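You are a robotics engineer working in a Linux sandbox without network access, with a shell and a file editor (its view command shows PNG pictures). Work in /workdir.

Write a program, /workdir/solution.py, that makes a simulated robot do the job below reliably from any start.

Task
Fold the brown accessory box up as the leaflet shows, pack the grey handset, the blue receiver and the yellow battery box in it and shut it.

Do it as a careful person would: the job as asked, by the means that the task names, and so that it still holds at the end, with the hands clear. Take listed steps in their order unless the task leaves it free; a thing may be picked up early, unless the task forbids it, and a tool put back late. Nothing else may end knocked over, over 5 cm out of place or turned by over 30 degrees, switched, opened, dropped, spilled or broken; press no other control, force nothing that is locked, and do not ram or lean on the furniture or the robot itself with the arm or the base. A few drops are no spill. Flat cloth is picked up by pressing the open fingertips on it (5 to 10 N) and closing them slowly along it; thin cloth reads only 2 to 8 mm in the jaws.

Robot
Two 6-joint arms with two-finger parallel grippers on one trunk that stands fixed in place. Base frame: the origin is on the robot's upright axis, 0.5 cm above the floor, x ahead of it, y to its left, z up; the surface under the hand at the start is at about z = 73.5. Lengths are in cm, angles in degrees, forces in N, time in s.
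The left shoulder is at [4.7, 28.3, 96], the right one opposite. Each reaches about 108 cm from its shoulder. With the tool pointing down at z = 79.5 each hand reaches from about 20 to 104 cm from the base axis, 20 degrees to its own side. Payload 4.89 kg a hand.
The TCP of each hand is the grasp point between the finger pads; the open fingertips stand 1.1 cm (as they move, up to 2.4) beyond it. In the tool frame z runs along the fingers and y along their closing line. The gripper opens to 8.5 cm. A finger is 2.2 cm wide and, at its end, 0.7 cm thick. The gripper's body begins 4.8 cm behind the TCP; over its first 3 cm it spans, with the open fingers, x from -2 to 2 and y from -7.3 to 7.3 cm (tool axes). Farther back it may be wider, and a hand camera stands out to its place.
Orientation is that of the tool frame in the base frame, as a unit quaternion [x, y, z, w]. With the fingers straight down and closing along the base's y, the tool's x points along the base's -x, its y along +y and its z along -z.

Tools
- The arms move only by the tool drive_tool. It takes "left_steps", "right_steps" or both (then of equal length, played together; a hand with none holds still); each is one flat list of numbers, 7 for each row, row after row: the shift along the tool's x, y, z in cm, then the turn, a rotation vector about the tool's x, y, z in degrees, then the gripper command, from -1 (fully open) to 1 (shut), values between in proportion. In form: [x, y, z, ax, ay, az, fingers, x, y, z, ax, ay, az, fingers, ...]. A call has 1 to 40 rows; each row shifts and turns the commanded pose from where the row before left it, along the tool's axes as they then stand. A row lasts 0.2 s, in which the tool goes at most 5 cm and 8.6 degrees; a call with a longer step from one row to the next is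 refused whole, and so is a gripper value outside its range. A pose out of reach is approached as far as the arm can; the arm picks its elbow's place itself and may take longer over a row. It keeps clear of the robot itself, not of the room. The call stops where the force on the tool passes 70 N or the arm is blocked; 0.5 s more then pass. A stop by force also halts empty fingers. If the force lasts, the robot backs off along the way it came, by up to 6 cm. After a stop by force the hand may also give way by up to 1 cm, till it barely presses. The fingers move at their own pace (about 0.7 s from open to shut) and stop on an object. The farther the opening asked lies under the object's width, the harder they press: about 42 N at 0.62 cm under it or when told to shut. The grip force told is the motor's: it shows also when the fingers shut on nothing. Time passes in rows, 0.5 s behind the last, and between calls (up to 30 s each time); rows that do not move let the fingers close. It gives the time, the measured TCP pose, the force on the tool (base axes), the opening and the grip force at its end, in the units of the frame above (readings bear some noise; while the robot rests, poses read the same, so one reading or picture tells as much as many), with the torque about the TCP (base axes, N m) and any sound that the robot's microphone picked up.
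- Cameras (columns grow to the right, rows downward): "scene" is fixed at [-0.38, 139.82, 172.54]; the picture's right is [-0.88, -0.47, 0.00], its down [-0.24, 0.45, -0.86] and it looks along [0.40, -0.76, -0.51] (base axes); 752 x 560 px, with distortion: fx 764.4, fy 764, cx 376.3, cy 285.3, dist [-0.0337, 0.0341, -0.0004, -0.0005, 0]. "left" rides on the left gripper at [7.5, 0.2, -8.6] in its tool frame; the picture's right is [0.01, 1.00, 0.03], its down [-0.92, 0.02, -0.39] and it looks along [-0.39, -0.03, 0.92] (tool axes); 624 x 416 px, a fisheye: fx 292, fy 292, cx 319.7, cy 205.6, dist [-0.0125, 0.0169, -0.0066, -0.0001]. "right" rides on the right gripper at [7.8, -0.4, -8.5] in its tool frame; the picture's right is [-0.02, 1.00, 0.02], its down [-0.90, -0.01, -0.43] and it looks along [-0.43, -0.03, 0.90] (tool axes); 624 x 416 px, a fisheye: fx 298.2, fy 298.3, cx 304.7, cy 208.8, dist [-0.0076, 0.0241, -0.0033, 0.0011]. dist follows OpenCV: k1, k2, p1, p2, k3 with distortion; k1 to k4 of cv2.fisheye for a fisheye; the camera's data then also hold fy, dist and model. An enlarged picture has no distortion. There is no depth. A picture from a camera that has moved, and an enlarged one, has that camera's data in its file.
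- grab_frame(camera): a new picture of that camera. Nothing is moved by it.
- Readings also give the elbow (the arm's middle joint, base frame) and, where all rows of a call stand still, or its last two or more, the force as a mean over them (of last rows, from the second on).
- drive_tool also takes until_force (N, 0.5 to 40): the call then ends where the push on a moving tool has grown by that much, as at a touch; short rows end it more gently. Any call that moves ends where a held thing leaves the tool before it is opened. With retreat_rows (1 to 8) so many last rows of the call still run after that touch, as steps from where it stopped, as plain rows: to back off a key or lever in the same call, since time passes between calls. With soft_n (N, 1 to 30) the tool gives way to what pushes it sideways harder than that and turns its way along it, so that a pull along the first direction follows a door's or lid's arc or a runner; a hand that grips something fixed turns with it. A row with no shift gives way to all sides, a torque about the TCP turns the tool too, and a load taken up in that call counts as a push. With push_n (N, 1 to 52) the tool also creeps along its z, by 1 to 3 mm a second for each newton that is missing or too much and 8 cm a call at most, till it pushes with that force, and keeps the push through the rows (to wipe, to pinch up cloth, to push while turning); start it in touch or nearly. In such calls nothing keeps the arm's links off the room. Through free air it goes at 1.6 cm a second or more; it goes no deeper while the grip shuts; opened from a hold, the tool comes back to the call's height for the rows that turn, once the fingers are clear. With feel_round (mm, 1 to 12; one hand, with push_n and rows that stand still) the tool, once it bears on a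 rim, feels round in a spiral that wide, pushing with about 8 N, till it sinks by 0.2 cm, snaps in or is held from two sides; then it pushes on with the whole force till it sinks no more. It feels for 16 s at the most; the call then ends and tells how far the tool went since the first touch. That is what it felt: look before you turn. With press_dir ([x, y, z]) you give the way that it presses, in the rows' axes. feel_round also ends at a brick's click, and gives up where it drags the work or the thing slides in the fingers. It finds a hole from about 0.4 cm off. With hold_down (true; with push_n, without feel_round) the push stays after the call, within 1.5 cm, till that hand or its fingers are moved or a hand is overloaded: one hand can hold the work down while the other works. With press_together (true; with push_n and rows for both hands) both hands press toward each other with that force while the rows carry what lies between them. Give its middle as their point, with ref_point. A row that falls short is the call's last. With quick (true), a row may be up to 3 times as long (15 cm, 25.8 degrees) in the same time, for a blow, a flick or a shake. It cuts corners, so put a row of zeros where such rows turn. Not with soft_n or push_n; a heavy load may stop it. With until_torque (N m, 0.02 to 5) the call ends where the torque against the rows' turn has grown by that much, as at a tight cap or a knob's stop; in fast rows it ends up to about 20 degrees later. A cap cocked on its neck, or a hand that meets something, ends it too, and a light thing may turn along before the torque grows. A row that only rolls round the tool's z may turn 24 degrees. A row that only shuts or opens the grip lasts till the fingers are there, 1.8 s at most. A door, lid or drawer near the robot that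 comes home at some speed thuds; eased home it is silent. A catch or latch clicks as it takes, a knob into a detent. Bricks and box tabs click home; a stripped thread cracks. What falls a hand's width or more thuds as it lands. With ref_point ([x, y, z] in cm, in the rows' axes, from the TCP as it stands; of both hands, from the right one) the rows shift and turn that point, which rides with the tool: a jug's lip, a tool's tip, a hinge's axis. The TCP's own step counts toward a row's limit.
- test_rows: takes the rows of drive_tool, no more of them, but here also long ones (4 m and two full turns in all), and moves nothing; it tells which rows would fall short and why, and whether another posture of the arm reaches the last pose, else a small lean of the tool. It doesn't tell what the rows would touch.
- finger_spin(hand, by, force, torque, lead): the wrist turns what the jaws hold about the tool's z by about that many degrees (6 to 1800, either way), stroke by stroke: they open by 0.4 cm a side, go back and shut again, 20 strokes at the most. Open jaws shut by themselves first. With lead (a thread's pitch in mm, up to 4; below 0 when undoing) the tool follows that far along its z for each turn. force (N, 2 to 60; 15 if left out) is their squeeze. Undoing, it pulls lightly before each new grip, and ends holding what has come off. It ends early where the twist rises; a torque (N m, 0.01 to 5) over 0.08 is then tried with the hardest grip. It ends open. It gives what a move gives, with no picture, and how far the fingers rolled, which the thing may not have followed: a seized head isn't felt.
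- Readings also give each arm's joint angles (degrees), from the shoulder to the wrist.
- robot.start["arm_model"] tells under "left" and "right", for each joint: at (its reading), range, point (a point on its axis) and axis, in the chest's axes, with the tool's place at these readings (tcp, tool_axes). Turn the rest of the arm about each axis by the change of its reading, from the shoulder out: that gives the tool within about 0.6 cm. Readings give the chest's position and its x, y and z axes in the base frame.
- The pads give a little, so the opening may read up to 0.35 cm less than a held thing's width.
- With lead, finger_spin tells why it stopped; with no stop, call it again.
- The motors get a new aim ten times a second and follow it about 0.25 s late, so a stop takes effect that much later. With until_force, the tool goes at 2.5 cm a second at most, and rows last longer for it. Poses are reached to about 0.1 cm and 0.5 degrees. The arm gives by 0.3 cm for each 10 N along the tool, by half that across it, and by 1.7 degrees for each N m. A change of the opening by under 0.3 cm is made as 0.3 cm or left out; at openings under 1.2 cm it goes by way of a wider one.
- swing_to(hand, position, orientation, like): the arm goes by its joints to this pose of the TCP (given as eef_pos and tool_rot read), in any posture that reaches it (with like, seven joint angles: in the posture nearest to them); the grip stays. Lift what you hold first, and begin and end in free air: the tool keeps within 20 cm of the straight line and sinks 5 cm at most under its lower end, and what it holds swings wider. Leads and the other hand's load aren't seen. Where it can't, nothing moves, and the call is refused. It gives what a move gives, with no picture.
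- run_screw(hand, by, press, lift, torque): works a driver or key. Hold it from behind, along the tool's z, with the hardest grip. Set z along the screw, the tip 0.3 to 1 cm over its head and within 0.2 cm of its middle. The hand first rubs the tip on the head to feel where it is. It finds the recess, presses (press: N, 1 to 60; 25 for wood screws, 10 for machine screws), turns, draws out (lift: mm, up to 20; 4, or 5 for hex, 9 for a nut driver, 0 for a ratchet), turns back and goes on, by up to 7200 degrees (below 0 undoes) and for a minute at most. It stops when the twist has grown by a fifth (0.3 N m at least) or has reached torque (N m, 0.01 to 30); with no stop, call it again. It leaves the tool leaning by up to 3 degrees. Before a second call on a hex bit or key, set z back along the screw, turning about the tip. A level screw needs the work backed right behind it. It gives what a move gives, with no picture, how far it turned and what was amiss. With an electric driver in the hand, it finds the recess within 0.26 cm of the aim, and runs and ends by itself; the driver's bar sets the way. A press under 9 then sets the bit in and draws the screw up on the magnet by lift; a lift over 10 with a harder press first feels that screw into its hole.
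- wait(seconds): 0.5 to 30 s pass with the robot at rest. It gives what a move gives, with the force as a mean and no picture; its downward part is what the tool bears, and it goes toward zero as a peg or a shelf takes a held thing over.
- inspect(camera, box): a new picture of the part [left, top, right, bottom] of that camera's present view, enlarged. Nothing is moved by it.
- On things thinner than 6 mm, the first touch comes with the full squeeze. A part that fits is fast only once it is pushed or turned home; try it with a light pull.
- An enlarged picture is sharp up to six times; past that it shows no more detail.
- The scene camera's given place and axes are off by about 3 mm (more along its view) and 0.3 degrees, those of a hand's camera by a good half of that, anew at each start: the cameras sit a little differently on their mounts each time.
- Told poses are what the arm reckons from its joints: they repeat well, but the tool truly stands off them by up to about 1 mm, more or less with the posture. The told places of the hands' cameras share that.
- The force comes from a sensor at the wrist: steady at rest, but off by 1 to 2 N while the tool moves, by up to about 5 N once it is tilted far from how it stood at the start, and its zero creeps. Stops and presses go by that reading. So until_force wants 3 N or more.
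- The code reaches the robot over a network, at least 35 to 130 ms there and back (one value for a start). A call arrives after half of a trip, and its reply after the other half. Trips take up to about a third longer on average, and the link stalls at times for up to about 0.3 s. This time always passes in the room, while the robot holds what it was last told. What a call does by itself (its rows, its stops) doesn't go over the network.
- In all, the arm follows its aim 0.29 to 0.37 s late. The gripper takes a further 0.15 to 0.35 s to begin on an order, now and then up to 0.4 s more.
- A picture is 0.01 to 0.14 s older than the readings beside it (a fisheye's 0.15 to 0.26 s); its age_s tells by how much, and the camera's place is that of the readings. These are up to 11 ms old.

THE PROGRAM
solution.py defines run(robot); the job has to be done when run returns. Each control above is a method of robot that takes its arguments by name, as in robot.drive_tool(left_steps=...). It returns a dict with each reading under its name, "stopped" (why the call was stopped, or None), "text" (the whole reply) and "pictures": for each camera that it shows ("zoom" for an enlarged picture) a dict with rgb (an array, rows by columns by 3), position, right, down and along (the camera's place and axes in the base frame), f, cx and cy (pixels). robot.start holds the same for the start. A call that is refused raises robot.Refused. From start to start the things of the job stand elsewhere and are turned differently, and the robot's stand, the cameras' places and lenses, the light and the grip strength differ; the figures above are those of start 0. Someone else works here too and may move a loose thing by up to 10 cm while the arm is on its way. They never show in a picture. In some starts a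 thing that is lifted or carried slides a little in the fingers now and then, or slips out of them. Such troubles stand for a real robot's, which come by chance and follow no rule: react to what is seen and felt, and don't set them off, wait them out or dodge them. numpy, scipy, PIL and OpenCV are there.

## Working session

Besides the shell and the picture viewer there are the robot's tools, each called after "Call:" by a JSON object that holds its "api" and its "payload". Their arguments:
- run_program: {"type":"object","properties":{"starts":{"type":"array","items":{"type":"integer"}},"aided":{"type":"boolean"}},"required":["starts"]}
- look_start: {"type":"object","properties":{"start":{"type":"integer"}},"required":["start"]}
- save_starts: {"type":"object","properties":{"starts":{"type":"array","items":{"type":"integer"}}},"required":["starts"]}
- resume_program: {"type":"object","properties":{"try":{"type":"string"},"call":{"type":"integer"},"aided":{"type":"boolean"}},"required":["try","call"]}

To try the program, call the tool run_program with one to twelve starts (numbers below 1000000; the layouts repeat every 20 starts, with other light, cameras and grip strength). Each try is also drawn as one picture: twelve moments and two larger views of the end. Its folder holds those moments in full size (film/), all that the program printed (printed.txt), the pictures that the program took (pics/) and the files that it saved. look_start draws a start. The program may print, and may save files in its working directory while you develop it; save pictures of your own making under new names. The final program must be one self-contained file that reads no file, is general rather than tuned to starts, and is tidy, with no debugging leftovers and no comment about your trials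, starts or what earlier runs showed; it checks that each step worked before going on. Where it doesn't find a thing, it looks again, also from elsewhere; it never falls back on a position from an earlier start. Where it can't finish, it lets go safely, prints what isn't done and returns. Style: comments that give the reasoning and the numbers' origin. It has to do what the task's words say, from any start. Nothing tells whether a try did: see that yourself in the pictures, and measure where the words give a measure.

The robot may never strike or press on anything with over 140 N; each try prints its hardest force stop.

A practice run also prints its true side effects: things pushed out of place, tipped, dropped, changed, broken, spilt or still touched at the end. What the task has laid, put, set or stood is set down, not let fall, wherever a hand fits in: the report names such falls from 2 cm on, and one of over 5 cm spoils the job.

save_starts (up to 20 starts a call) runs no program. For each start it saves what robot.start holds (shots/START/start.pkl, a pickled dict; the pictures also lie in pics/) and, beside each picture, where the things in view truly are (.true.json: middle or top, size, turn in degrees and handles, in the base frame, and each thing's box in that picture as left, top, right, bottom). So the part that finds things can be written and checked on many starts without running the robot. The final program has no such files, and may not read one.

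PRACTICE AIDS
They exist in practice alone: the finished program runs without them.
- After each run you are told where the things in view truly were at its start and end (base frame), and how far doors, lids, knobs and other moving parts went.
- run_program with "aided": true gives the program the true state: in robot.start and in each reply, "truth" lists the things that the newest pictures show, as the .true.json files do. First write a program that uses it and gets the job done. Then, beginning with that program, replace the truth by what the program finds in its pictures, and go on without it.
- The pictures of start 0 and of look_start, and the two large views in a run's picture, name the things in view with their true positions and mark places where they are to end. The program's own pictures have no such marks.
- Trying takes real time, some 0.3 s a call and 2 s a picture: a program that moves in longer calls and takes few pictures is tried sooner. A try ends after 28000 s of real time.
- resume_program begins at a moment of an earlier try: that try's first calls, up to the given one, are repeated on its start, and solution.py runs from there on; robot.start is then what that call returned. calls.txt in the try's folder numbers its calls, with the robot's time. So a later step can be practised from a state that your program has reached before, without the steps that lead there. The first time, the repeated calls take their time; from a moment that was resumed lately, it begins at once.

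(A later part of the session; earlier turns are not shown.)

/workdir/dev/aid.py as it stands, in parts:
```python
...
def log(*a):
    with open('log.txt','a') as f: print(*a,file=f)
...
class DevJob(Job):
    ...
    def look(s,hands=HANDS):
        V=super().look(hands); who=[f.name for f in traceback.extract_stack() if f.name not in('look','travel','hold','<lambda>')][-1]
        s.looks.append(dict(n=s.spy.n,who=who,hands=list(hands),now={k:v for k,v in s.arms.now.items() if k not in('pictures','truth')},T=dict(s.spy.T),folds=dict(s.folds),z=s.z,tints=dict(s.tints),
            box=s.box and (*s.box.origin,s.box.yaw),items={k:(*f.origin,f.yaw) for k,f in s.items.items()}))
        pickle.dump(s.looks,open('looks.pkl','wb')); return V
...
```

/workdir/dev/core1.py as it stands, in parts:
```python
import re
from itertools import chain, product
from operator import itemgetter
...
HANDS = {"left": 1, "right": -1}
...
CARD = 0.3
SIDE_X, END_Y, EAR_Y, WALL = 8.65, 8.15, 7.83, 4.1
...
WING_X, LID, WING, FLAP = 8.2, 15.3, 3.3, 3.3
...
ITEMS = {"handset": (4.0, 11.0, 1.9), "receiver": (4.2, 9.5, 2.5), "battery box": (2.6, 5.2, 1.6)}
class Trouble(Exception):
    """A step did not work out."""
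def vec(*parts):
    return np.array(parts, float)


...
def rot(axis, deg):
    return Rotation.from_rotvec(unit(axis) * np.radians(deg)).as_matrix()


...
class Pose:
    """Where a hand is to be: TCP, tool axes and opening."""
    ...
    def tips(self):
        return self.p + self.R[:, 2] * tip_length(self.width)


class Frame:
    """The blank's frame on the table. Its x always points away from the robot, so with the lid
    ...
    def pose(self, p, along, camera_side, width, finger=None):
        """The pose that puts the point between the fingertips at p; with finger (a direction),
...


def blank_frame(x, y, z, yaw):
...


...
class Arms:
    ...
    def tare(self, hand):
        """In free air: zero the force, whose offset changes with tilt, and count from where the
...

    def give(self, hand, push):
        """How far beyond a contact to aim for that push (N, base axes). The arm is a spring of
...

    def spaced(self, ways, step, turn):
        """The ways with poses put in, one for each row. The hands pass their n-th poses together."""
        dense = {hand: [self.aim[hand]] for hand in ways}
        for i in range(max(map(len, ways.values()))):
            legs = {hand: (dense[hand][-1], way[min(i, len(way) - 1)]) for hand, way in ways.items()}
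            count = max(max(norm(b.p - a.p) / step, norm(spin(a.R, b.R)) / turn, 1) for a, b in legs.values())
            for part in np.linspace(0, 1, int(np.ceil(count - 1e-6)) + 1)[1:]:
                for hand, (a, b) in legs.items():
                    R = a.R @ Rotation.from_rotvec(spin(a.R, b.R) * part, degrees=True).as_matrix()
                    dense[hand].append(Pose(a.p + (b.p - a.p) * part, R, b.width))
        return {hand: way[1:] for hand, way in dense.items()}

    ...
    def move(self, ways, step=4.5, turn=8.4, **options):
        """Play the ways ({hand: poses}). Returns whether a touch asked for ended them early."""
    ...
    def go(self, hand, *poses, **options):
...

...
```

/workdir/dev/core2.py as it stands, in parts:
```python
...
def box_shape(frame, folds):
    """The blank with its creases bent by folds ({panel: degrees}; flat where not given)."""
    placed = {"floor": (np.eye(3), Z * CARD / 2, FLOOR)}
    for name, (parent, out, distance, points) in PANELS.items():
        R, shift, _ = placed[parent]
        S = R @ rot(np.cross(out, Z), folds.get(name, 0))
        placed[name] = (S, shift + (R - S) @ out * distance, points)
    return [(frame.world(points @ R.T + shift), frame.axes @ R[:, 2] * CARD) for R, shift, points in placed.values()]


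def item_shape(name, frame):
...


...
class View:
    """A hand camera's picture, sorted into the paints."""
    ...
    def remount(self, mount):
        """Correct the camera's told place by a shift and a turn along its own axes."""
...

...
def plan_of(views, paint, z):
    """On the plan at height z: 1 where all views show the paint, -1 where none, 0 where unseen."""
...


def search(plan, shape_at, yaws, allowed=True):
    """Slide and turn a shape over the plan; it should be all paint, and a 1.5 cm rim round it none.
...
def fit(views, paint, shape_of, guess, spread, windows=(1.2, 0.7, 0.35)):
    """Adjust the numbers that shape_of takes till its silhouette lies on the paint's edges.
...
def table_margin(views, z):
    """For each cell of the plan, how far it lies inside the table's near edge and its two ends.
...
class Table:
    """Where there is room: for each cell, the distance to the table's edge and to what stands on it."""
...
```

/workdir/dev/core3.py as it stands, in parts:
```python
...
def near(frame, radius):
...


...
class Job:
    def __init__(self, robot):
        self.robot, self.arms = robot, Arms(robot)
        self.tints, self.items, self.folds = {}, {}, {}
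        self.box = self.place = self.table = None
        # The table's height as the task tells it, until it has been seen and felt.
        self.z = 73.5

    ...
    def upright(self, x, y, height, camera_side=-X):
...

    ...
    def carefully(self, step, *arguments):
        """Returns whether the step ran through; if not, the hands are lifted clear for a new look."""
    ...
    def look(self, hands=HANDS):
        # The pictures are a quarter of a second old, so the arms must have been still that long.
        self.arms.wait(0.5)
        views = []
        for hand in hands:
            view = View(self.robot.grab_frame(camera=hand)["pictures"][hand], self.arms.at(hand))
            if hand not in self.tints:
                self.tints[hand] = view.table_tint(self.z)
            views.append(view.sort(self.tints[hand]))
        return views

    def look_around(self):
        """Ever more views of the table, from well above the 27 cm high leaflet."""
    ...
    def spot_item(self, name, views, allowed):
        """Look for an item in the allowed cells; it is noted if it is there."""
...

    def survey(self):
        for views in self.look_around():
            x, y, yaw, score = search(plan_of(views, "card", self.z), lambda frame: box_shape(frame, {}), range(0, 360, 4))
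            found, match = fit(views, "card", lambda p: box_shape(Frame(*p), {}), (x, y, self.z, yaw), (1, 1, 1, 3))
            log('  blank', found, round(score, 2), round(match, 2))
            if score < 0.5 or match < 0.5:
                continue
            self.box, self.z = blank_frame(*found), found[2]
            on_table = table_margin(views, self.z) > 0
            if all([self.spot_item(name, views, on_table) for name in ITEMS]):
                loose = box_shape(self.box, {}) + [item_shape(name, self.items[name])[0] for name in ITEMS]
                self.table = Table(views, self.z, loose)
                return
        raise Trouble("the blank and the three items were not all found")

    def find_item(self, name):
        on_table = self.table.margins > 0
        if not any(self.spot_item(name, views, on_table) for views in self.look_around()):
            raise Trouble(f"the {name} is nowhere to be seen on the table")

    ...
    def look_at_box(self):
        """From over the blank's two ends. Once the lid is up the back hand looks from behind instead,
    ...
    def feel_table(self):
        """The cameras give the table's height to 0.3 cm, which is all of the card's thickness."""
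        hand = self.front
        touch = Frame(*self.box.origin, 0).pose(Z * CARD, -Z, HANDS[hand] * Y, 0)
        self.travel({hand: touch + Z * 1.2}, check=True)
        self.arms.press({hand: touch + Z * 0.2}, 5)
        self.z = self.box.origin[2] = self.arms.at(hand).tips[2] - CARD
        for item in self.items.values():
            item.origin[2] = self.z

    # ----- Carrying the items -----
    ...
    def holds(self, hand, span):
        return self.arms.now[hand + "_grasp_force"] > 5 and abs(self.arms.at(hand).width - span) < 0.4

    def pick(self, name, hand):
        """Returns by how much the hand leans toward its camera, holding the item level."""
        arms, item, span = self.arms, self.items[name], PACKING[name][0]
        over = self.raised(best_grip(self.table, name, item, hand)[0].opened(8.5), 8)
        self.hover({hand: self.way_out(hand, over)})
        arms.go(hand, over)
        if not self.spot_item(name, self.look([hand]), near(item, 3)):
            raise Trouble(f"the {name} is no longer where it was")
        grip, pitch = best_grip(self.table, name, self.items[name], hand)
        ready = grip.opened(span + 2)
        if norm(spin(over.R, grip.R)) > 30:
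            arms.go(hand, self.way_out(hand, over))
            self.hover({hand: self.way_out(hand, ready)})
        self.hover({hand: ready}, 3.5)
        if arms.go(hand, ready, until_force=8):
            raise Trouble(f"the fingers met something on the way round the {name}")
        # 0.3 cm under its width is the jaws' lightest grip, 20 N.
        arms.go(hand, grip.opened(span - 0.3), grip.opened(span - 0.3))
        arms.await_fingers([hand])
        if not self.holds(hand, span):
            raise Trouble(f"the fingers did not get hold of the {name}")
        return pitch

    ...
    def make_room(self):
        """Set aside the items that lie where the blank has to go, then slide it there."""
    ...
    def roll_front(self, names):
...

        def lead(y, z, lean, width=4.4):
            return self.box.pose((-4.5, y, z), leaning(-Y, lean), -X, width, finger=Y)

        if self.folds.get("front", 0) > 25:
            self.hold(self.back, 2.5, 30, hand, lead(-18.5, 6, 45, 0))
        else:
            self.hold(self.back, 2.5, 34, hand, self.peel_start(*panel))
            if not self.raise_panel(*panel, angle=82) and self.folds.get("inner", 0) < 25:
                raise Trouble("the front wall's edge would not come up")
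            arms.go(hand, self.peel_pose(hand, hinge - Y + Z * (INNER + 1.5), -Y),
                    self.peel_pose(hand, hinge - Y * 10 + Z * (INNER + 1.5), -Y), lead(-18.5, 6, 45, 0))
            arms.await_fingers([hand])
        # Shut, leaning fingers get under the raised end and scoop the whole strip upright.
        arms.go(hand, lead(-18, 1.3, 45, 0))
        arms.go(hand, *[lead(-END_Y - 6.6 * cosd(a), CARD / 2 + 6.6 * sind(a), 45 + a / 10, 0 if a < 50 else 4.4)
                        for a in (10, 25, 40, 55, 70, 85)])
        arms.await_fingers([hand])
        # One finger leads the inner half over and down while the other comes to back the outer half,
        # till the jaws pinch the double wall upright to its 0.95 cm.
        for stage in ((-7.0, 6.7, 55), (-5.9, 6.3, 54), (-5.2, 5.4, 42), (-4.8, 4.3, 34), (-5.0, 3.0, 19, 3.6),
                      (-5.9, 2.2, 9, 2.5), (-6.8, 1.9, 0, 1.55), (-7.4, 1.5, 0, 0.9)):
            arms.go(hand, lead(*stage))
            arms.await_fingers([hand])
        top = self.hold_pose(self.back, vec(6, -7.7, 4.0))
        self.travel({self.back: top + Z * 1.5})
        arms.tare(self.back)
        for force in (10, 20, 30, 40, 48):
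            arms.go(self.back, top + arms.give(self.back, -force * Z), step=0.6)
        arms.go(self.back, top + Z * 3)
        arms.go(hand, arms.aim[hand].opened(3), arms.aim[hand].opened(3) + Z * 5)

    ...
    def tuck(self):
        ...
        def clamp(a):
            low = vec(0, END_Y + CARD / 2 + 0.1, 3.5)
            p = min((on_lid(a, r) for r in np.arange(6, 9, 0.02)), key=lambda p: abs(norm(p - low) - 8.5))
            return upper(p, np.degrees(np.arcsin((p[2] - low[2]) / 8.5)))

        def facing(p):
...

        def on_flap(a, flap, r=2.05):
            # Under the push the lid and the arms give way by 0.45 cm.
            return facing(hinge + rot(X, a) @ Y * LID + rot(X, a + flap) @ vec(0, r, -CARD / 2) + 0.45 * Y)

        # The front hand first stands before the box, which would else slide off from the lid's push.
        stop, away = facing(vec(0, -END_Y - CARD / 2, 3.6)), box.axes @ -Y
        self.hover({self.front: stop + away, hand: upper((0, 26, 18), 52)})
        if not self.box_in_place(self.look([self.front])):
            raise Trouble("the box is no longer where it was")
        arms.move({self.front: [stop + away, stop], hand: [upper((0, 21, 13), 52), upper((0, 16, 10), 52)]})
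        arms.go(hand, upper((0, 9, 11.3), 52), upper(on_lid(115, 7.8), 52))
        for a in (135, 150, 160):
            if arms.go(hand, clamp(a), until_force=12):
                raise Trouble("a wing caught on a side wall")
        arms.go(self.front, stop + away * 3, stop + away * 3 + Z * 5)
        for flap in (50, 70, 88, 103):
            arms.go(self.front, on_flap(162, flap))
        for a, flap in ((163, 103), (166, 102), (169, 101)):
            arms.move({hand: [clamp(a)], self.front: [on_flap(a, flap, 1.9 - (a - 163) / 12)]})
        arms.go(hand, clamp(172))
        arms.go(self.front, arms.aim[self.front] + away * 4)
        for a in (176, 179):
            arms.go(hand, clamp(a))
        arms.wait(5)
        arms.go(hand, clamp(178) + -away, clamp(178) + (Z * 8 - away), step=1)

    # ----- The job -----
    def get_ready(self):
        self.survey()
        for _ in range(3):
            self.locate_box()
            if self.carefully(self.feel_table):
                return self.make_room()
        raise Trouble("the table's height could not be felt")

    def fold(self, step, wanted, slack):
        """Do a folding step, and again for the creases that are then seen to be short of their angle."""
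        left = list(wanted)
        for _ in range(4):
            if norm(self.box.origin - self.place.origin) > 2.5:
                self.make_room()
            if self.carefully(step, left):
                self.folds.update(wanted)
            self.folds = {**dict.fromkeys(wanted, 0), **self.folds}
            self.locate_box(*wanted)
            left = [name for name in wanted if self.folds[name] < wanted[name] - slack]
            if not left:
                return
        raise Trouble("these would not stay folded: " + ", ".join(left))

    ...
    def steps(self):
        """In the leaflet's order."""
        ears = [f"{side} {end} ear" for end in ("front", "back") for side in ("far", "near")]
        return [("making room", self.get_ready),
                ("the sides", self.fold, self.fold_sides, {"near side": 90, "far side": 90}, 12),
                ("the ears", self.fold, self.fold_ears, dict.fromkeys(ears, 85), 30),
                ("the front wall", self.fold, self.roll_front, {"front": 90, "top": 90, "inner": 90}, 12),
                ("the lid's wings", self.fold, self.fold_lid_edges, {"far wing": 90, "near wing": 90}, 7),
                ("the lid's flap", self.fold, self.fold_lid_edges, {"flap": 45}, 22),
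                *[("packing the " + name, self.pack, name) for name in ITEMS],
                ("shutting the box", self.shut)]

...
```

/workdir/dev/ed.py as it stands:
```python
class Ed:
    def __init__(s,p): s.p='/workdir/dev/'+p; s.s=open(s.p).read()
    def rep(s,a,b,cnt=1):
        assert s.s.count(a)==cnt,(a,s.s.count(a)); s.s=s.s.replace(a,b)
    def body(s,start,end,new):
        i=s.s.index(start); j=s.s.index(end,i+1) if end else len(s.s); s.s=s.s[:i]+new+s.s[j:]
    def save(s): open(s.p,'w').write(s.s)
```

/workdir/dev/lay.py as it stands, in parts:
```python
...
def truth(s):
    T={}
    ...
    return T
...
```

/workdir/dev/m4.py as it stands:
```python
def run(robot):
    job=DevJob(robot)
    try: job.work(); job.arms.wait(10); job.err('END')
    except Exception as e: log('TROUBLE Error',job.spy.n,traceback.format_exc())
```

View /tmp/a.png

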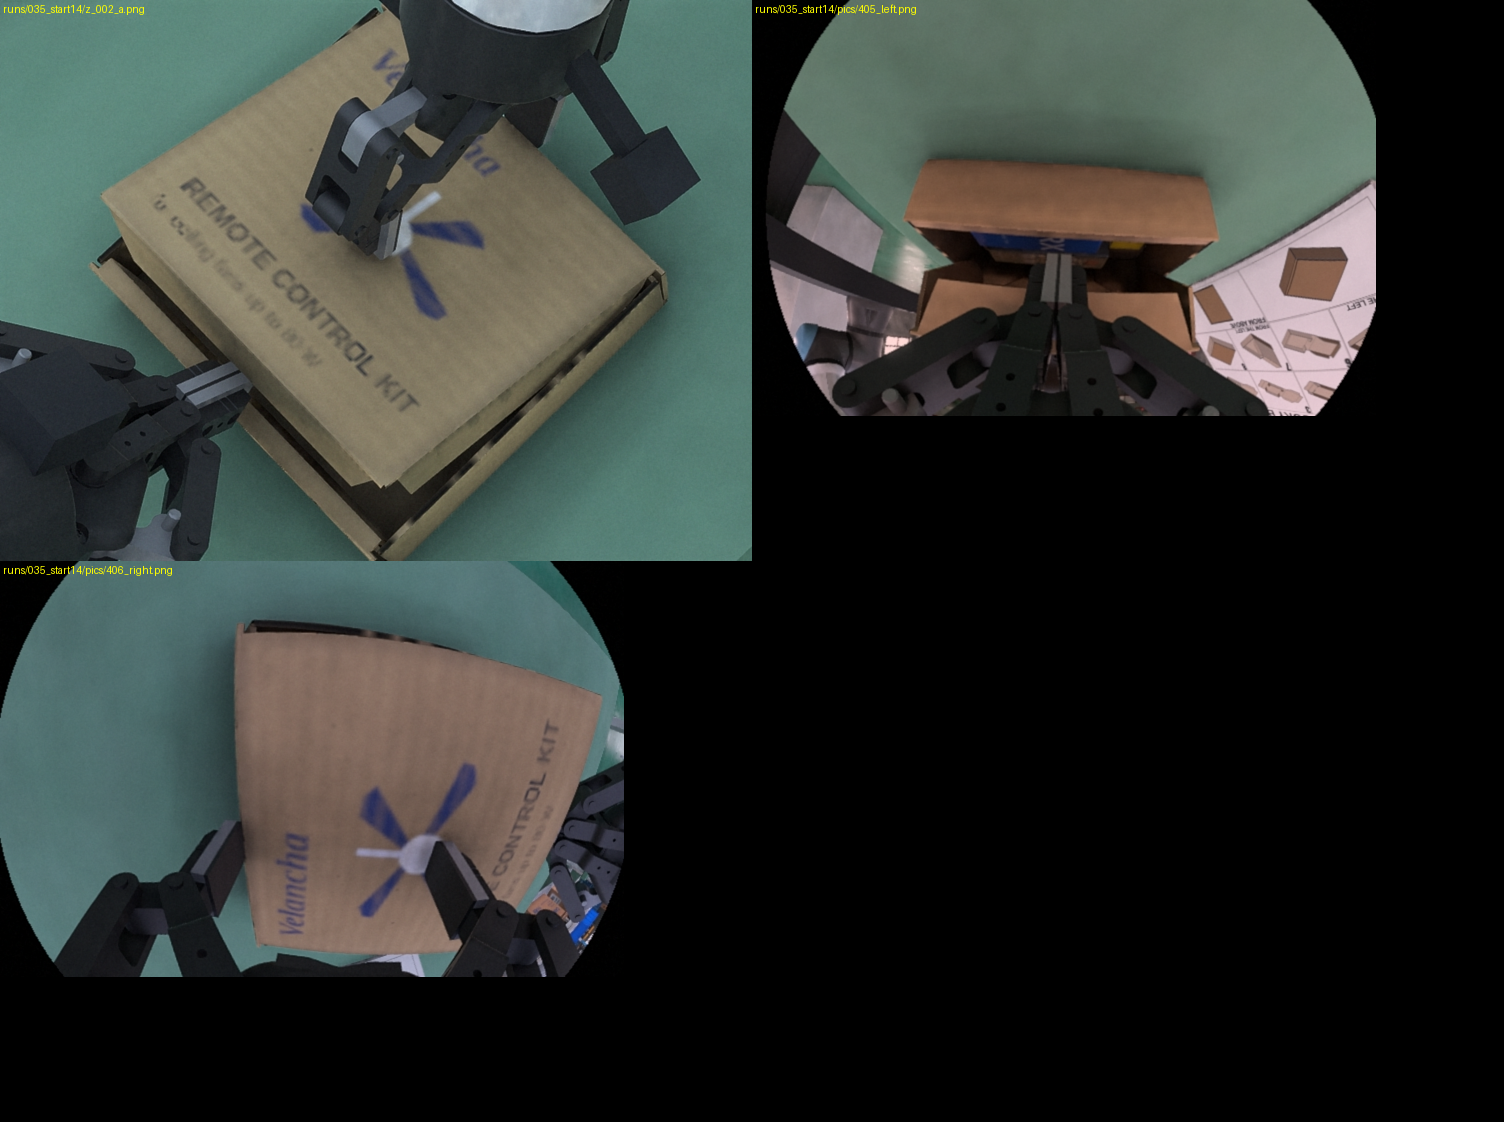

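```bash
cd /workdir; cat > /tmp/e1.py <<'EOF'
import sys; sys.path.insert(0,'dev')
from ed import Ed
e=Ed('core1.py')
e.rep("from itertools import chain, product","from itertools import chain, cycle, product")
e.rep('''    def spaced(self, ways''','''    def led(self, hand, pose):
        """Where to aim so that the hand gets to the pose under the load that it bears now."""
        aim, at = self.aim[hand], self.at(hand)
        if norm(self.force(hand)) > 30:
            raise Trouble("something holds the hand back")
        return Pose(pose.p + aim.p - at.p, aim.R @ at.R.T @ pose.R, pose.width)

    def spaced(self, ways''')
e.save()
e=Ed('core2.py')
e.rep('''    """The blank with its creases bent by folds ({panel: degrees}; flat where not given)."""
''','''    """The blank with its creases bent by folds ({panel: degrees}; flat where not given). The front
    wall's three creases spring back alike, so one angle stands for them all."""
    folds = {**folds, **dict.fromkeys(("top", "inner"), folds.get("front", 0))}
''')
e.save()
e=Ed('core3.py')
e.rep('''        self.box = self.place = self.table = None
''','''        self.mounts = {hand: np.zeros(6) for hand in HANDS}
        self.box = self.place = self.table = None
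''')
e.rep('''            view = View(self.robot.grab_frame(camera=hand)["pictures"][hand], self.arms.at(hand))
''','''            view = View(self.robot.grab_frame(camera=hand)["pictures"][hand], self.arms.at(hand), self.mounts[hand])
''')
e.body('    def survey(self):','    def find_item','''    def spot_all(self, views):
        x, y, yaw, score = search(plan_of(views, "card", self.z), lambda frame: box_shape(frame, {}), range(0, 360, 4))
        found, match = fit(views, "card", lambda p: box_shape(Frame(*p), {}), (x, y, self.z, yaw), (1, 1, 1, 3))
        log('  blank', found, round(score, 2), round(match, 2))
        if score < 0.5 or match < 0.5:
            return False
        self.box, self.z = blank_frame(*found), found[2]
        on_table = table_margin(views, self.z) > 0
        return all([self.spot_item(name, views, on_table) for name in ITEMS])

    def calibrate(self, views, height_spread):
        """The cameras' mounts are told only to about 0.2 cm and 0.2 degrees. The flat blank's size is
        known, so seen from several sides and heights it serves as a gauge for them."""
        def shape(p):
            for view, mount in zip(views, cycle(p[4:].reshape(2, 6))):
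                view.remount(mount)
            return box_shape(Frame(*p[:4]), {})

        found, match = fit(views, "card", shape, [*self.box.origin[:2], self.z, self.box.yaw] + [0] * 12,
                           [1, 1, height_spread, 3] + [0.2, 0.2, 0.35, 0.2, 0.2, 0.2] * 2)
        log('  calib', found, round(match, 2))
        if match < 0.85:
            raise Trouble("the pictures of the blank do not agree")
        shape(found)
        self.box, self.z, self.mounts = blank_frame(*found[:4]), found[2], dict(zip(HANDS, found[4:].reshape(2, 6)))

    def survey(self):
        views = next(filter(self.spot_all, self.look_around()), None)
        if views is None:
            raise Trouble("the blank and the three items were not all found")
        close = self.look_at_box()
        self.calibrate(views + close, 1)
        self.feel_table()
        self.calibrate(views + close, 0.03)
        if not all([self.spot_item(name, views, near(self.items[name], 3)) for name in ITEMS]):
            raise Trouble("an item is not clearly seen")
        loose = box_shape(self.box, {}) + [item_shape(name, self.items[name])[0] for name in ITEMS]
        self.table = Table(views, self.z, loose)

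''')
e.rep('''        self.z = self.box.origin[2] = self.arms.at(hand).tips[2] - CARD
        for item in self.items.values():
            item.origin[2] = self.z
''','''        self.z = self.arms.at(hand).tips[2] - CARD
        self.arms.go(hand, touch + Z * 7)
''')
e.body('    def get_ready(self):','    def fold(self','''    def get_ready(self):
        if not any(self.carefully(self.survey) for _ in range(4)):
            raise Trouble("the things on the table could not be made out")
        self.make_room()

''')
e.rep('''        return self.arms.now[hand + "_grasp_force"] > 5 and abs(self.arms.at(hand).width - span) < 0.4
''','''        """Empty jaws go on to the opening asked, 0.3 cm under the span, and press with nothing."""
        return self.arms.now[hand + "_grasp_force"] > 1.5 and -0.2 < self.arms.at(hand).width - span < 0.5
''')
e.rep('''        # 0.3 cm under its width is the jaws' lightest grip, 20 N.
''','''        # 0.3 cm under its width is a light grip, 20 N at most.
''')
e.rep('''self.folds.get("inner", 0) < 25''','''self.folds.get("front", 0) < 8''')
e.rep("(-7.4, 1.5, 0, 0.9)):","(-7.53, 1.5, 0, 0.6)):")
e.rep("till the jaws pinch the double wall upright to its 0.95 cm.","till the jaws pinch the double wall, 0.95 cm thick, upright.")
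e.rep('''        for force in (10, 20, 30, 40, 48):
            arms.go(self.back, top + arms.give(self.back, -force * Z), step=0.6)
''','''        # Each of the two tabs clicks as it goes home. The pinching hand sinks along with the wall.
        clicks = arms.clicks
        for force in (10, 20, 30, 42, 52):
            if force < 50 or arms.clicks < clicks + 2:
                arms.move({self.back: [top + arms.give(self.back, -force * Z)], hand: [lead(-7.53, 1.5 - force / 60, 0, 0.6)]}, step=0.6)
''')
e.rep('{"front": 90, "top": 90, "inner": 90}, 12)','{"front": 90}, 20)')
# tuck
e.rep("low = vec(0, END_Y + CARD / 2 + 0.1, 3.5)","low = vec(0, END_Y, 3.4)")
e.rep('''        def on_flap(a, flap, r=2.05):
            # Under the push the lid and the arms give way by 0.45 cm.
            return facing(hinge + rot(X, a) @ Y * LID + rot(X, a + flap) @ vec(0, r, -CARD / 2) + 0.45 * Y)
''','''        def on_flap(a, flap):
            # The fingers touch ever nearer the crease, to stay above the front wall; their arm gives by 0.2 cm.
            return facing(hinge + rot(X, a) @ Y * LID + rot(X, a + flap) @ vec(0, 2 - (a - 160) / 14, -CARD / 2) + 0.2 * Y)
''')
e.body('''        for flap in (50, 70, 88, 103):''','''        arms.go(self.front, arms.aim[self.front] + away * 4)''','''        for a, flap in ((160, 50), (160, 70), (160, 88), (161, 103), (163, 103), (165, 103), (167, 102), (169, 101)):
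            arms.move({hand: [arms.led(hand, clamp(a))], self.front: [on_flap(a, flap)]})
        # At 172 degrees the flap's edge is 1.3 cm down behind the wall.
        for a in (171, 172):
            arms.go(hand, arms.led(hand, clamp(a)))
''')
e.rep('''        arms.move({self.front: [stop + away, stop], hand''','''        arms.tare(hand)
        arms.move({self.front: [stop + away, stop], hand''')
e.save()
e=Ed('aid.py')
e.rep("tints=dict(s.tints),","tints=dict(s.tints),mounts=dict(s.mounts),")
e.save()
EOF
python3 /tmp/e1.py && sh dev/mk.sh dev/m4.py; grep -n "heard\|click" runs/033_start14/log.txt | head; python3 - <<'EOF'
import json
for l in open('/workdir/runs/033_start14/truth.jsonl'):
    d=json.loads(l)
    if 'click' in json.dumps({k:v for k,v in d['r'].items() if k!='truth'}): print({k:v for k,v in d['r'].items() if 'click' in str(v) and k!='text'})
EOF
```

```text
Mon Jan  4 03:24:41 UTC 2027
182:175 roll_front 288s rF[-0.6 -4.0 2.1] w0.0 RS89 FW90 WT83 IW98 heard: click, click
{'heard': 'click, click'}
```

Call:
{"api": "run_program", "payload": {"starts": [2,3,5,8,9,11,12,13,14,15,18,19], "aided": true}}

```text
start 2: the program ran to its end; ended at 507 s after 317 calls; force stops 0; side effects: none; picture: runs/036_start2/film.png
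truly, at the start (base frame, cm): brown accessory box middle [67.9, -1.8, 73.6], turned -1.0 degrees; grey handset middle [86.2, -33.2, 74.4], turned 24.0 degrees; brown accessory box inside top [67.9, -1.7, 73.7], turned -1.0 degrees; blue receiver middle [60.2, -25.2, 74.7], turned -13.0 degrees; yellow battery box middle [63.7, 38.2, 74.2], turned 167.0 degrees; brown accessory box left lid wing middle [58.6, 18.6, 73.6], turned to 0.0 degrees (shut 90.0, open 0.0); brown accessory box lid middle [68.3, 18.1, 73.6], turned to 0.0 degrees (shut 90.0, open 0.0); brown accessory box inner wall middle [67.6, -16.8, 73.6], turned to 0.0 degrees (shut 90.0, open 0.0); brown accessory box lid flap middle [68.5, 27.3, 73.6], turned to 0.0 degrees (shut 90.0, open 0.0); brown accessory box left back ear middle [57.4, 8.5, 73.6], turned to 0.0 degrees (shut 90.0, open 0.0); brown accessory box wall top middle [67.7, -14.4, 73.6], turned to 0.0 degrees (shut 90.0, open 0.0); brown accessory box back wall middle [68.1, 8.4, 73.6], turned to -0.0 degrees (shut 90.0, open 0.0); brown accessory box front wall middle [67.7, -12.1, 73.6], turned to -0.0 degrees (shut 90.0, open 0.0); brown accessory box right lid wing middle [78.1, 18.2, 73.6], turned to 0.0 degrees (shut 90.0, open 0.0); brown accessory box left front ear middle [57.0, -12.0, 73.6], turned to -0.0 degrees (shut 90.0, open 0.0); brown accessory box right front ear middle [78.4, -12.4, 73.6], turned to -0.0 degrees (shut 90.0, open 0.0)
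truly, at the end (base frame, cm): brown accessory box middle [67.4, -2.5, 73.6], turned 0.0 degrees; brown accessory box wall top middle [67.4, -10.4, 77.7], turned to 89.1 degrees (shut 90.0, open 0.0); brown accessory box front wall middle [67.4, -10.7, 75.6], turned to 89.2 degrees (shut 90.0, open 0.0); brown accessory box lid flap middle [67.4, -9.5, 76.5], turned to 87.3 degrees (shut 90.0, open 0.0); brown accessory box back wall middle [67.5, 5.8, 75.6], turned to 86.7 degrees (shut 90.0, open 0.0); brown accessory box left side middle [58.7, -2.4, 75.6], turned to 89.2 degrees (shut 90.0, open 0.0); brown accessory box left lid wing middle [59.2, -2.0, 76.3], turned to 89.7 degrees (shut 90.0, open 0.0); brown accessory box lid middle [67.4, -1.8, 77.9], turned to 91.5 degrees (shut 90.0, open 0.0); brown accessory box right side middle [76.1, -2.6, 75.6], turned to 89.0 degrees (shut 90.0, open 0.0)
truly, parts that move: brown accessory box left lid wing turns from 90 (shut) to 0 (open) degrees: 0 at the start, 0 to 158.9 on the way, 89.7 at the end; brown accessory box lid turns from 90 (shut) to 0 (open) degrees: 0 at the start, -0.1 to 91.5 on the way, 91.5 at the end; brown accessory box inner wall turns from 90 (shut) to 0 (open) degrees: 0 at the start, 0 to 128.4 on the way, 89.9 at the end; brown accessory box lid flap turns from 90 (shut) to 0 (open) degrees: 0 at the start, 0 to 107.1 on the way, 87.3 at the end; brown accessory box left back ear turns from 90 (shut) to 0 (open) degrees: 0 at the start, -70.4 to 150.9 on the way, 89.2 at the end; brown accessory box wall top turns from 90 (shut) to 0 (open) degrees: 0 at the start, 0 to 91.1 on the way, 89.1 at the end; brown accessory box back wall turns from 90 (shut) to 0 (open) degrees: -0 at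 the start, -0.1 to 90.6 on the way, 86.7 at the end; brown accessory box front wall turns from 90 (shut) to 0 (open) degrees: -0 at the start, -0.1 to 90.7 on the way, 89.2 at the end
Looking again: the handset slipped out of the fingers
The box is folded, packed and shut.

start 3: the program ran to its end; ended at 513 s after 327 calls; force stops 0; side effects: none; picture: runs/036_start3/film.png
truly, at the start (base frame, cm): brown accessory box middle [64.4, 6.5, 73.5], turned 32.0 degrees; grey handset middle [82.2, -5.7, 74.3], turned -64.0 degrees; brown accessory box inside top [64.3, 6.6, 73.7], turned 32.0 degrees; blue receiver middle [69.8, -26.4, 74.6], turned 116.0 degrees; yellow battery box middle [71.0, 49.0, 74.2], turned -80.0 degrees; brown accessory box left front ear middle [61.0, -8.0, 73.5], turned to 0.0 degrees (shut 90.0, open 0.0); brown accessory box right lid wing middle [61.8, 28.8, 73.5], turned to 0.0 degrees (shut 90.0, open 0.0); brown accessory box right back ear middle [68.0, 20.8, 73.5], turned to 0.0 degrees (shut 90.0, open 0.0); brown accessory box left side middle [55.4, 0.7, 73.5], turned to 0.0 degrees (shut 90.0, open 0.0); brown accessory box inner wall middle [72.4, -6.1, 73.5], turned to 0.0 degrees (shut 90.0, open 0.0); brown accessory box wall top middle [71.2, -4.1, 73.5], turned to -0.0 degrees (shut 90.0, open 0.0); brown accessory box front wall middle [69.9, -2.1, 73.5], turned to -0.0 degrees (shut 90.0, open 0.0); brown accessory box lid middle [53.7, 23.3, 73.5], turned to -0.0 degrees (shut 90.0, open 0.0); brown accessory box back wall middle [58.9, 15.1, 73.5], turned to -0.0 degrees (shut 90.0, open 0.0); brown accessory box right side middle [73.4, 12.3, 73.5], turned to 0.0 degrees (shut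 90.0, open 0.0); brown accessory box lid flap middle [48.7, 31.1, 73.5], turned to 0.0 degrees (shut 90.0, open 0.0)
truly, at the end (base frame, cm): brown accessory box back wall middle [64.3, 9.7, 75.6], turned to 86.8 degrees (shut 90.0, open 0.0); brown accessory box wall top middle [64.7, -6.5, 77.6], turned to 89.3 degrees (shut 90.0, open 0.0); brown accessory box front wall middle [64.7, -6.8, 75.6], turned to 89.3 degrees (shut 90.0, open 0.0); brown accessory box lid flap middle [64.6, -5.6, 76.2], turned to 86.7 degrees (shut 90.0, open 0.0); brown accessory box left lid wing middle [56.3, 1.6, 76.2], turned to 89.7 degrees (shut 90.0, open 0.0); brown accessory box lid middle [64.5, 2.1, 77.7], turned to 92.4 degrees (shut 90.0, open 0.0); brown accessory box left side middle [55.8, 1.2, 75.6], turned to 89.2 degrees (shut 90.0, open 0.0); brown accessory box right side middle [73.1, 1.6, 75.6], turned to 89.2 degrees (shut 90.0, open 0.0)
truly, parts that move: brown accessory box left front ear turns from 90 (shut) to 0 (open) degrees: 0 at the start, -71.3 to 151.2 on the way, 89.5 at the end; brown accessory box right lid wing turns from 90 (shut) to 0 (open) degrees: 0 at the start, 0 to 160.4 on the way, 93.4 at the end; brown accessory box right back ear turns from 90 (shut) to 0 (open) degrees: 0 at the start, -69.7 to 150.7 on the way, 89.2 at the end; brown accessory box left side turns from 90 (shut) to 0 (open) degrees: 0 at the start, 0 to 158.4 on the way, 89.2 at the end; brown accessory box inner wall turns from 90 (shut) to 0 (open) degrees: 0 at the start, 0 to 130.5 on the way, 89.7 at the end; brown accessory box wall top turns from 90 (shut) to 0 (open) degrees: -0 at the start, -0 to 91.3 on the way, 89.3 at the end; brown accessory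 box front wall turns from 90 (shut) to 0 (open) degrees: -0 at the start, -0.1 to 90.7 on the way, 89.3 at the end; brown accessory box lid turns from 90 (shut) to 0 (open) degrees: -0 at the start, -0.1 to 92.4 on the way, 92.4 at the end
Looking again: the fingers did not get hold of the handset
The box is folded, packed and shut.

start 5: the program ran to its end; ended at 502 s after 305 calls; force stops 0; side effects: none; picture: runs/036_start5/film.png
truly, at the start (base frame, cm): brown accessory box middle [68.5, -6.6, 74.4], turned 12.0 degrees; grey handset middle [54.4, -29.7, 75.2], turned -61.0 degrees; brown accessory box inside top [68.5, -6.4, 74.5], turned 12.0 degrees; blue receiver middle [71.3, -33.7, 75.5], turned -89.0 degrees; yellow battery box middle [65.6, 28.3, 75.0], turned 49.0 degrees; brown accessory box left lid wing middle [54.8, 11.2, 74.4], turned to 0.0 degrees (shut 90.0, open 0.0); brown accessory box left back ear middle [56.0, 1.1, 74.4], turned to 0.0 degrees (shut 90.0, open 0.0); brown accessory box lid middle [64.4, 12.9, 74.4], turned to 0.0 degrees (shut 90.0, open 0.0); brown accessory box back wall middle [66.4, 3.4, 74.4], turned to -0.0 degrees (shut 90.0, open 0.0); brown accessory box lid flap middle [62.5, 22.0, 74.4], turned to 0.0 degrees (shut 90.0, open 0.0); brown accessory box left side middle [58.0, -8.8, 74.4], turned to 0.0 degrees (shut 90.0, open 0.0); brown accessory box right lid wing middle [73.9, 15.2, 74.4], turned to 0.0 degrees (shut 90.0, open 0.0); brown accessory box right back ear middle [76.9, 5.6, 74.4], turned to 0.0 degrees (shut 90.0, open 0.0); brown accessory box inner wall middle [71.6, -21.2, 74.4], turned to 0.0 degrees (shut 90.0, open 0.0); brown accessory box wall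 top middle [71.1, -18.9, 74.4], turned to 0.0 degrees (shut 90.0, open 0.0); brown accessory box left front ear middle [60.2, -19.0, 74.4], turned to -0.0 degrees (shut 90.0, open 0.0)
truly, at the end (base frame, cm): brown accessory box middle [62.3, -10.3, 74.4], turned -1.0 degrees; brown accessory box wall top middle [62.2, -18.1, 78.6], turned to 78.5 degrees (shut 90.0, open 0.0); brown accessory box front wall middle [62.2, -18.4, 76.5], turned to 89.4 degrees (shut 90.0, open 0.0); brown accessory box lid flap middle [62.2, -17.3, 77.6], turned to 88.5 degrees (shut 90.0, open 0.0); brown accessory box inner wall middle [62.2, -17.7, 76.6], turned to 100.3 degrees (shut 90.0, open 0.0); brown accessory box left lid wing middle [54.1, -9.8, 77.3], turned to 89.6 degrees (shut 90.0, open 0.0); brown accessory box lid middle [62.4, -9.6, 78.8], turned to 90.3 degrees (shut 90.0, open 0.0); brown accessory box left side middle [53.6, -10.1, 76.5], turned to 88.6 degrees (shut 90.0, open 0.0); brown accessory box right side middle [71.0, -10.4, 76.5], turned to 88.6 degrees (shut 90.0, open 0.0); brown accessory box back wall middle [62.5, -2.0, 76.5], turned to 87.2 degrees (shut 90.0, open 0.0); box leaflet middle [91.0, 22.4, 87.5], turned -75.0 degrees
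truly, parts that move: brown accessory box left lid wing turns from 90 (shut) to 0 (open) degrees: 0 at the start, 0 to 156 on the way, 89.6 at the end; brown accessory box left back ear turns from 90 (shut) to 0 (open) degrees: 0 at the start, -67 to 147.8 on the way, 89.2 at the end; brown accessory box lid turns from 90 (shut) to 0 (open) degrees: 0 at the start, -0.1 to 90.3 on the way, 90.3 at the end; brown accessory box back wall turns from 90 (shut) to 0 (open) degrees: -0 at the start, -0.5 to 90.6 on the way, 87.2 at the end; brown accessory box lid flap turns from 90 (shut) to 0 (open) degrees: 0 at the start, 0 to 107.4 on the way, 88.5 at the end; brown accessory box left side turns from 90 (shut) to 0 (open) degrees: 0 at the start, 0 to 157.1 on the way, 88.6 at the end; brown accessory box right lid wing turns from 90 (shut) to 0 (open) degrees: 0 at the start, 0 to 156.3 on the way, 91 at the end; brown accessory box right back ear turns from 90 (shut) to 0 (open) degrees: 0 at the start, -70.5 to 151.4 on the way, 89.2 at the end
The box is folded, packed and shut.

start 8: the program ran to its end; ended at 528 s after 305 calls; force stops 0; side effects: none; picture: runs/036_start8/film.png
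truly, at the start (base frame, cm): brown accessory box middle [61.8, -9.2, 73.7], turned -31.0 degrees; grey handset middle [66.3, -32.6, 74.5], turned 74.0 degrees; brown accessory box inside top [61.9, -9.1, 73.8], turned -31.0 degrees; blue receiver middle [54.2, -45.8, 74.8], turned 23.0 degrees; yellow battery box middle [59.8, 17.8, 74.3], turned 133.0 degrees; brown accessory box left back ear middle [57.8, 5.0, 73.7], turned to 0.0 degrees (shut 90.0, open 0.0); brown accessory box left lid wing middle [63.7, 13.1, 73.7], turned to 0.0 degrees (shut 90.0, open 0.0); brown accessory box left side middle [52.6, -3.7, 73.7], turned to 0.0 degrees (shut 90.0, open 0.0); brown accessory box lid middle [72.0, 7.9, 73.7], turned to 0.0 degrees (shut 90.0, open 0.0); brown accessory box back wall middle [67.0, -0.4, 73.7], turned to -0.0 degrees (shut 90.0, open 0.0); brown accessory box lid flap middle [76.7, 15.9, 73.7], turned to 0.0 degrees (shut 90.0, open 0.0); brown accessory box left front ear middle [47.3, -12.7, 73.7], turned to -0.0 degrees (shut 90.0, open 0.0); brown accessory box right lid wing middle [80.5, 3.1, 73.7], turned to 0.0 degrees (shut 90.0, open 0.0); brown accessory box right back ear middle [76.2, -6.0, 73.7], turned to 0.0 degrees (shut 90.0, open 0.0); brown accessory box right front ear middle [65.7, -23.6, 73.7], turned to -0.0 degrees (shut 90.0, open 0.0); brown accessory box inner wall middle [54.1, -22.1, 73.7], turned to 0.0 degrees (shut 90.0, open 0.0)
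truly, at the end (base frame, cm): brown accessory box middle [63.1, -2.7, 73.7], turned -1.0 degrees; brown accessory box inside top [63.1, -2.5, 73.8], turned -1.0 degrees; brown accessory box wall top middle [63.0, -10.5, 77.8], turned to 92.2 degrees (shut 90.0, open 0.0); brown accessory box front wall middle [63.0, -10.8, 75.8], turned to 89.3 degrees (shut 90.0, open 0.0); brown accessory box lid flap middle [63.0, -9.7, 76.6], turned to 87.2 degrees (shut 90.0, open 0.0); brown accessory box back wall middle [63.3, 5.6, 75.8], turned to 86.7 degrees (shut 90.0, open 0.0); brown accessory box left side middle [54.5, -2.5, 75.8], turned to 90.5 degrees (shut 90.0, open 0.0); brown accessory box left lid wing middle [54.9, -2.1, 76.4], turned to 89.9 degrees (shut 90.0, open 0.0); brown accessory box lid middle [63.1, -1.9, 78.0], turned to 91.8 degrees (shut 90.0, open 0.0); brown accessory box right side middle [71.8, -2.8, 75.8], turned to 90.5 degrees (shut 90.0, open 0.0)
truly, parts that move: brown accessory box left back ear turns from 90 (shut) to 0 (open) degrees: 0 at the start, -65.2 to 150.3 on the way, 89.3 at the end; brown accessory box left lid wing turns from 90 (shut) to 0 (open) degrees: 0 at the start, 0 to 158.1 on the way, 89.9 at the end; brown accessory box left side turns from 90 (shut) to 0 (open) degrees: 0 at the start, 0 to 156.6 on the way, 90.5 at the end; brown accessory box lid turns from 90 (shut) to 0 (open) degrees: 0 at the start, -0.8 to 91.8 on the way, 91.8 at the end; brown accessory box back wall turns from 90 (shut) to 0 (open) degrees: -0 at the start, -0.1 to 90.6 on the way, 86.7 at the end; brown accessory box lid flap turns from 90 (shut) to 0 (open) degrees: 0 at the start, 0 to 106.4 on the way, 87.2 at the end; brown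 accessory box left front ear turns from 90 (shut) to 0 (open) degrees: -0 at the start, -65.2 to 151.5 on the way, 89.5 at the end; brown accessory box right lid wing turns from 90 (shut) to 0 (open) degrees: 0 at the start, 0 to 157 on the way, 91.5 at the end
The box is folded, packed and shut.

start 9: the program ran to its end; ended at 531 s after 318 calls; force stops 0; side effects: none; picture: runs/036_start9/film.png
truly, at the start (base frame, cm): brown accessory box middle [70.5, -13.0, 73.6], turned 123.0 degrees; grey handset middle [75.7, -40.9, 74.4], turned 17.0 degrees; brown accessory box inside top [70.4, -13.1, 73.7], turned 123.0 degrees; blue receiver middle [59.2, -40.1, 74.7], turned 90.0 degrees; yellow battery box middle [66.9, 7.8, 74.2], turned -5.0 degrees; brown accessory box lid flap middle [46.1, -29.0, 73.6], turned to 0.0 degrees (shut 90.0, open 0.0); brown accessory box left lid wing middle [59.0, -32.2, 73.6], turned to 0.0 degrees (shut 90.0, open 0.0); brown accessory box lid middle [53.9, -23.9, 73.6], turned to 0.0 degrees (shut 90.0, open 0.0); brown accessory box right lid wing middle [48.3, -15.9, 73.6], turned to 0.0 degrees (shut 90.0, open 0.0); brown accessory box left back ear middle [67.9, -27.5, 73.6], turned to 0.0 degrees (shut 90.0, open 0.0); brown accessory box right side middle [64.7, -4.0, 73.6], turned to 0.0 degrees (shut 90.0, open 0.0); brown accessory box back wall middle [62.0, -18.6, 73.6], turned to -0.0 degrees (shut 90.0, open 0.0); brown accessory box right front ear middle [73.4, 1.7, 73.6], turned to -0.0 degrees (shut 90.0, open 0.0); brown accessory box right back ear middle [56.2, -9.6, 73.6], turned to 0.0 degrees (shut 90.0, open 0.0)
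truly, at the end (base frame, cm): brown accessory box middle [63.8, 4.6, 73.6], turned 177.0 degrees; brown accessory box inside top [63.8, 4.4, 73.7], turned 177.0 degrees; brown accessory box wall top middle [64.3, 12.4, 77.7], turned to 88.3 degrees (shut 90.0, open 0.0); brown accessory box front wall middle [64.3, 12.7, 75.7], turned to 89.2 degrees (shut 90.0, open 0.0); brown accessory box lid flap middle [64.2, 11.6, 76.9], turned to 88.1 degrees (shut 90.0, open 0.0); brown accessory box inner wall middle [64.3, 12.0, 75.7], turned to 90.7 degrees (shut 90.0, open 0.0); brown accessory box right lid wing middle [55.6, 4.7, 76.6], turned to 89.7 degrees (shut 90.0, open 0.0); brown accessory box right side middle [55.1, 5.1, 75.7], turned to 89.0 degrees (shut 90.0, open 0.0); brown accessory box lid middle [63.8, 3.8, 78.1], turned to 90.3 degrees (shut 90.0, open 0.0); brown accessory box back wall middle [63.3, -3.7, 75.7], turned to 86.6 degrees (shut 90.0, open 0.0); brown accessory box left lid wing middle [71.9, 3.7, 76.6], turned to 91.3 degrees (shut 90.0, open 0.0); brown accessory box left side middle [72.5, 4.0, 75.7], turned to 88.9 degrees (shut 90.0, open 0.0)
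truly, parts that move: brown accessory box lid flap turns from 90 (shut) to 0 (open) degrees: 0 at the start, 0 to 109.1 on the way, 88.1 at the end; brown accessory box left lid wing turns from 90 (shut) to 0 (open) degrees: 0 at the start, 0 to 157.5 on the way, 91.3 at the end; brown accessory box lid turns from 90 (shut) to 0 (open) degrees: 0 at the start, -0.8 to 90.3 on the way, 90.3 at the end; brown accessory box right lid wing turns from 90 (shut) to 0 (open) degrees: 0 at the start, 0 to 156.5 on the way, 89.7 at the end; brown accessory box left back ear turns from 90 (shut) to 0 (open) degrees: 0 at the start, -70 to 151 on the way, 89.2 at the end; brown accessory box right side turns from 90 (shut) to 0 (open) degrees: 0 at the start, 0 to 156.4 on the way, 89 at the end; brown accessory box back wall turns from 90 (shut) to 0 (open) degrees: -0 at the start, -0.4 to 90.6 on the way, 86.6 at the end; brown accessory box right front ear turns from 90 (shut) to 0 (open) degrees: -0 at the start, -64.6 to 150.2 on the way, 89.5 at the end
The box is folded, packed and shut.

start 11: the program ran to its end; ended at 518 s after 325 calls; force stops 0; side effects: none; picture: runs/036_start11/film.png
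truly, at the start (base frame, cm): brown accessory box middle [74.9, -4.1, 73.7], turned 38.0 degrees; grey handset middle [88.5, -30.9, 74.5], turned 170.0 degrees; brown accessory box inside top [74.8, -3.9, 73.8], turned 38.0 degrees; blue receiver middle [74.0, -36.2, 74.8], turned -60.0 degrees; yellow battery box middle [67.4, 44.6, 74.3], turned -16.0 degrees; brown accessory box left front ear middle [72.9, -18.8, 73.7], turned to -0.0 degrees (shut 90.0, open 0.0); brown accessory box lid flap middle [56.9, 18.9, 73.7], turned to 0.0 degrees (shut 90.0, open 0.0); brown accessory box right lid wing middle [70.1, 17.9, 73.7], turned to 0.0 degrees (shut 90.0, open 0.0); brown accessory box lid middle [62.6, 11.6, 73.7], turned to 0.0 degrees (shut 90.0, open 0.0); brown accessory box inner wall middle [84.2, -15.8, 73.7], turned to 0.0 degrees (shut 90.0, open 0.0); brown accessory box wall top middle [82.7, -14.0, 73.7], turned to 0.0 degrees (shut 90.0, open 0.0); brown accessory box left side middle [66.5, -10.7, 73.7], turned to 0.0 degrees (shut 90.0, open 0.0); brown accessory box front wall middle [81.2, -12.1, 73.7], turned to -0.0 degrees (shut 90.0, open 0.0); brown accessory box left lid wing middle [54.8, 5.8, 73.7], turned to 0.0 degrees (shut 90.0, open 0.0); brown accessory box back wall middle [68.6, 4.0, 73.7], turned to -0.0 degrees (shut 90.0, open 0.0); brown accessory box right back ear middle [77.1, 10.5, 73.7], turned to 0.0 degrees (shut 90.0, open 0.0)
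truly, at the end (base frame, cm): blue receiver middle [67.2, -7.0, 75.1], turned -86.0 degrees; brown accessory box wall top middle [69.6, -12.3, 77.8], turned to 92.4 degrees (shut 90.0, open 0.0); brown accessory box front wall middle [69.7, -12.6, 75.7], turned to 89.3 degrees (shut 90.0, open 0.0); brown accessory box lid flap middle [69.6, -11.4, 76.7], turned to 87.5 degrees (shut 90.0, open 0.0); brown accessory box inner wall middle [69.6, -11.9, 75.7], turned to 86.6 degrees (shut 90.0, open 0.0); brown accessory box left side middle [60.5, -5.0, 75.7], turned to 90.7 degrees (shut 90.0, open 0.0); brown accessory box left lid wing middle [60.9, -4.5, 76.5], turned to 89.6 degrees (shut 90.0, open 0.0); brown accessory box lid middle [69.1, -3.7, 78.0], turned to 91.2 degrees (shut 90.0, open 0.0); brown accessory box back wall middle [68.6, 3.8, 75.7], turned to 86.7 degrees (shut 90.0, open 0.0); brown accessory box right side middle [77.8, -3.9, 75.7], turned to 90.1 degrees (shut 90.0, open 0.0)
truly, parts that move: brown accessory box left front ear turns from 90 (shut) to 0 (open) degrees: -0 at the start, -61.9 to 149.1 on the way, 89.5 at the end; brown accessory box lid flap turns from 90 (shut) to 0 (open) degrees: 0 at the start, 0 to 108.8 on the way, 87.5 at the end; brown accessory box right lid wing turns from 90 (shut) to 0 (open) degrees: 0 at the start, 0 to 155.5 on the way, 90.3 at the end; brown accessory box lid turns from 90 (shut) to 0 (open) degrees: 0 at the start, -0.2 to 91.2 on the way, 91.2 at the end; brown accessory box inner wall turns from 90 (shut) to 0 (open) degrees: 0 at the start, 0 to 137.6 on the way, 86.6 at the end; brown accessory box wall top turns from 90 (shut) to 0 (open) degrees: 0 at the start, 0 to 94.5 on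 the way, 92.4 at the end; brown accessory box left side turns from 90 (shut) to 0 (open) degrees: 0 at the start, 0 to 155.6 on the way, 90.7 at the end; brown accessory box front wall turns from 90 (shut) to 0 (open) degrees: -0 at the start, -0 to 90.8 on the way, 89.3 at the end
The box is folded, packed and shut.

start 12: the program ran to its end; ended at 501 s after 303 calls; force stops 0; side effects: none; picture: runs/036_start12/film.png
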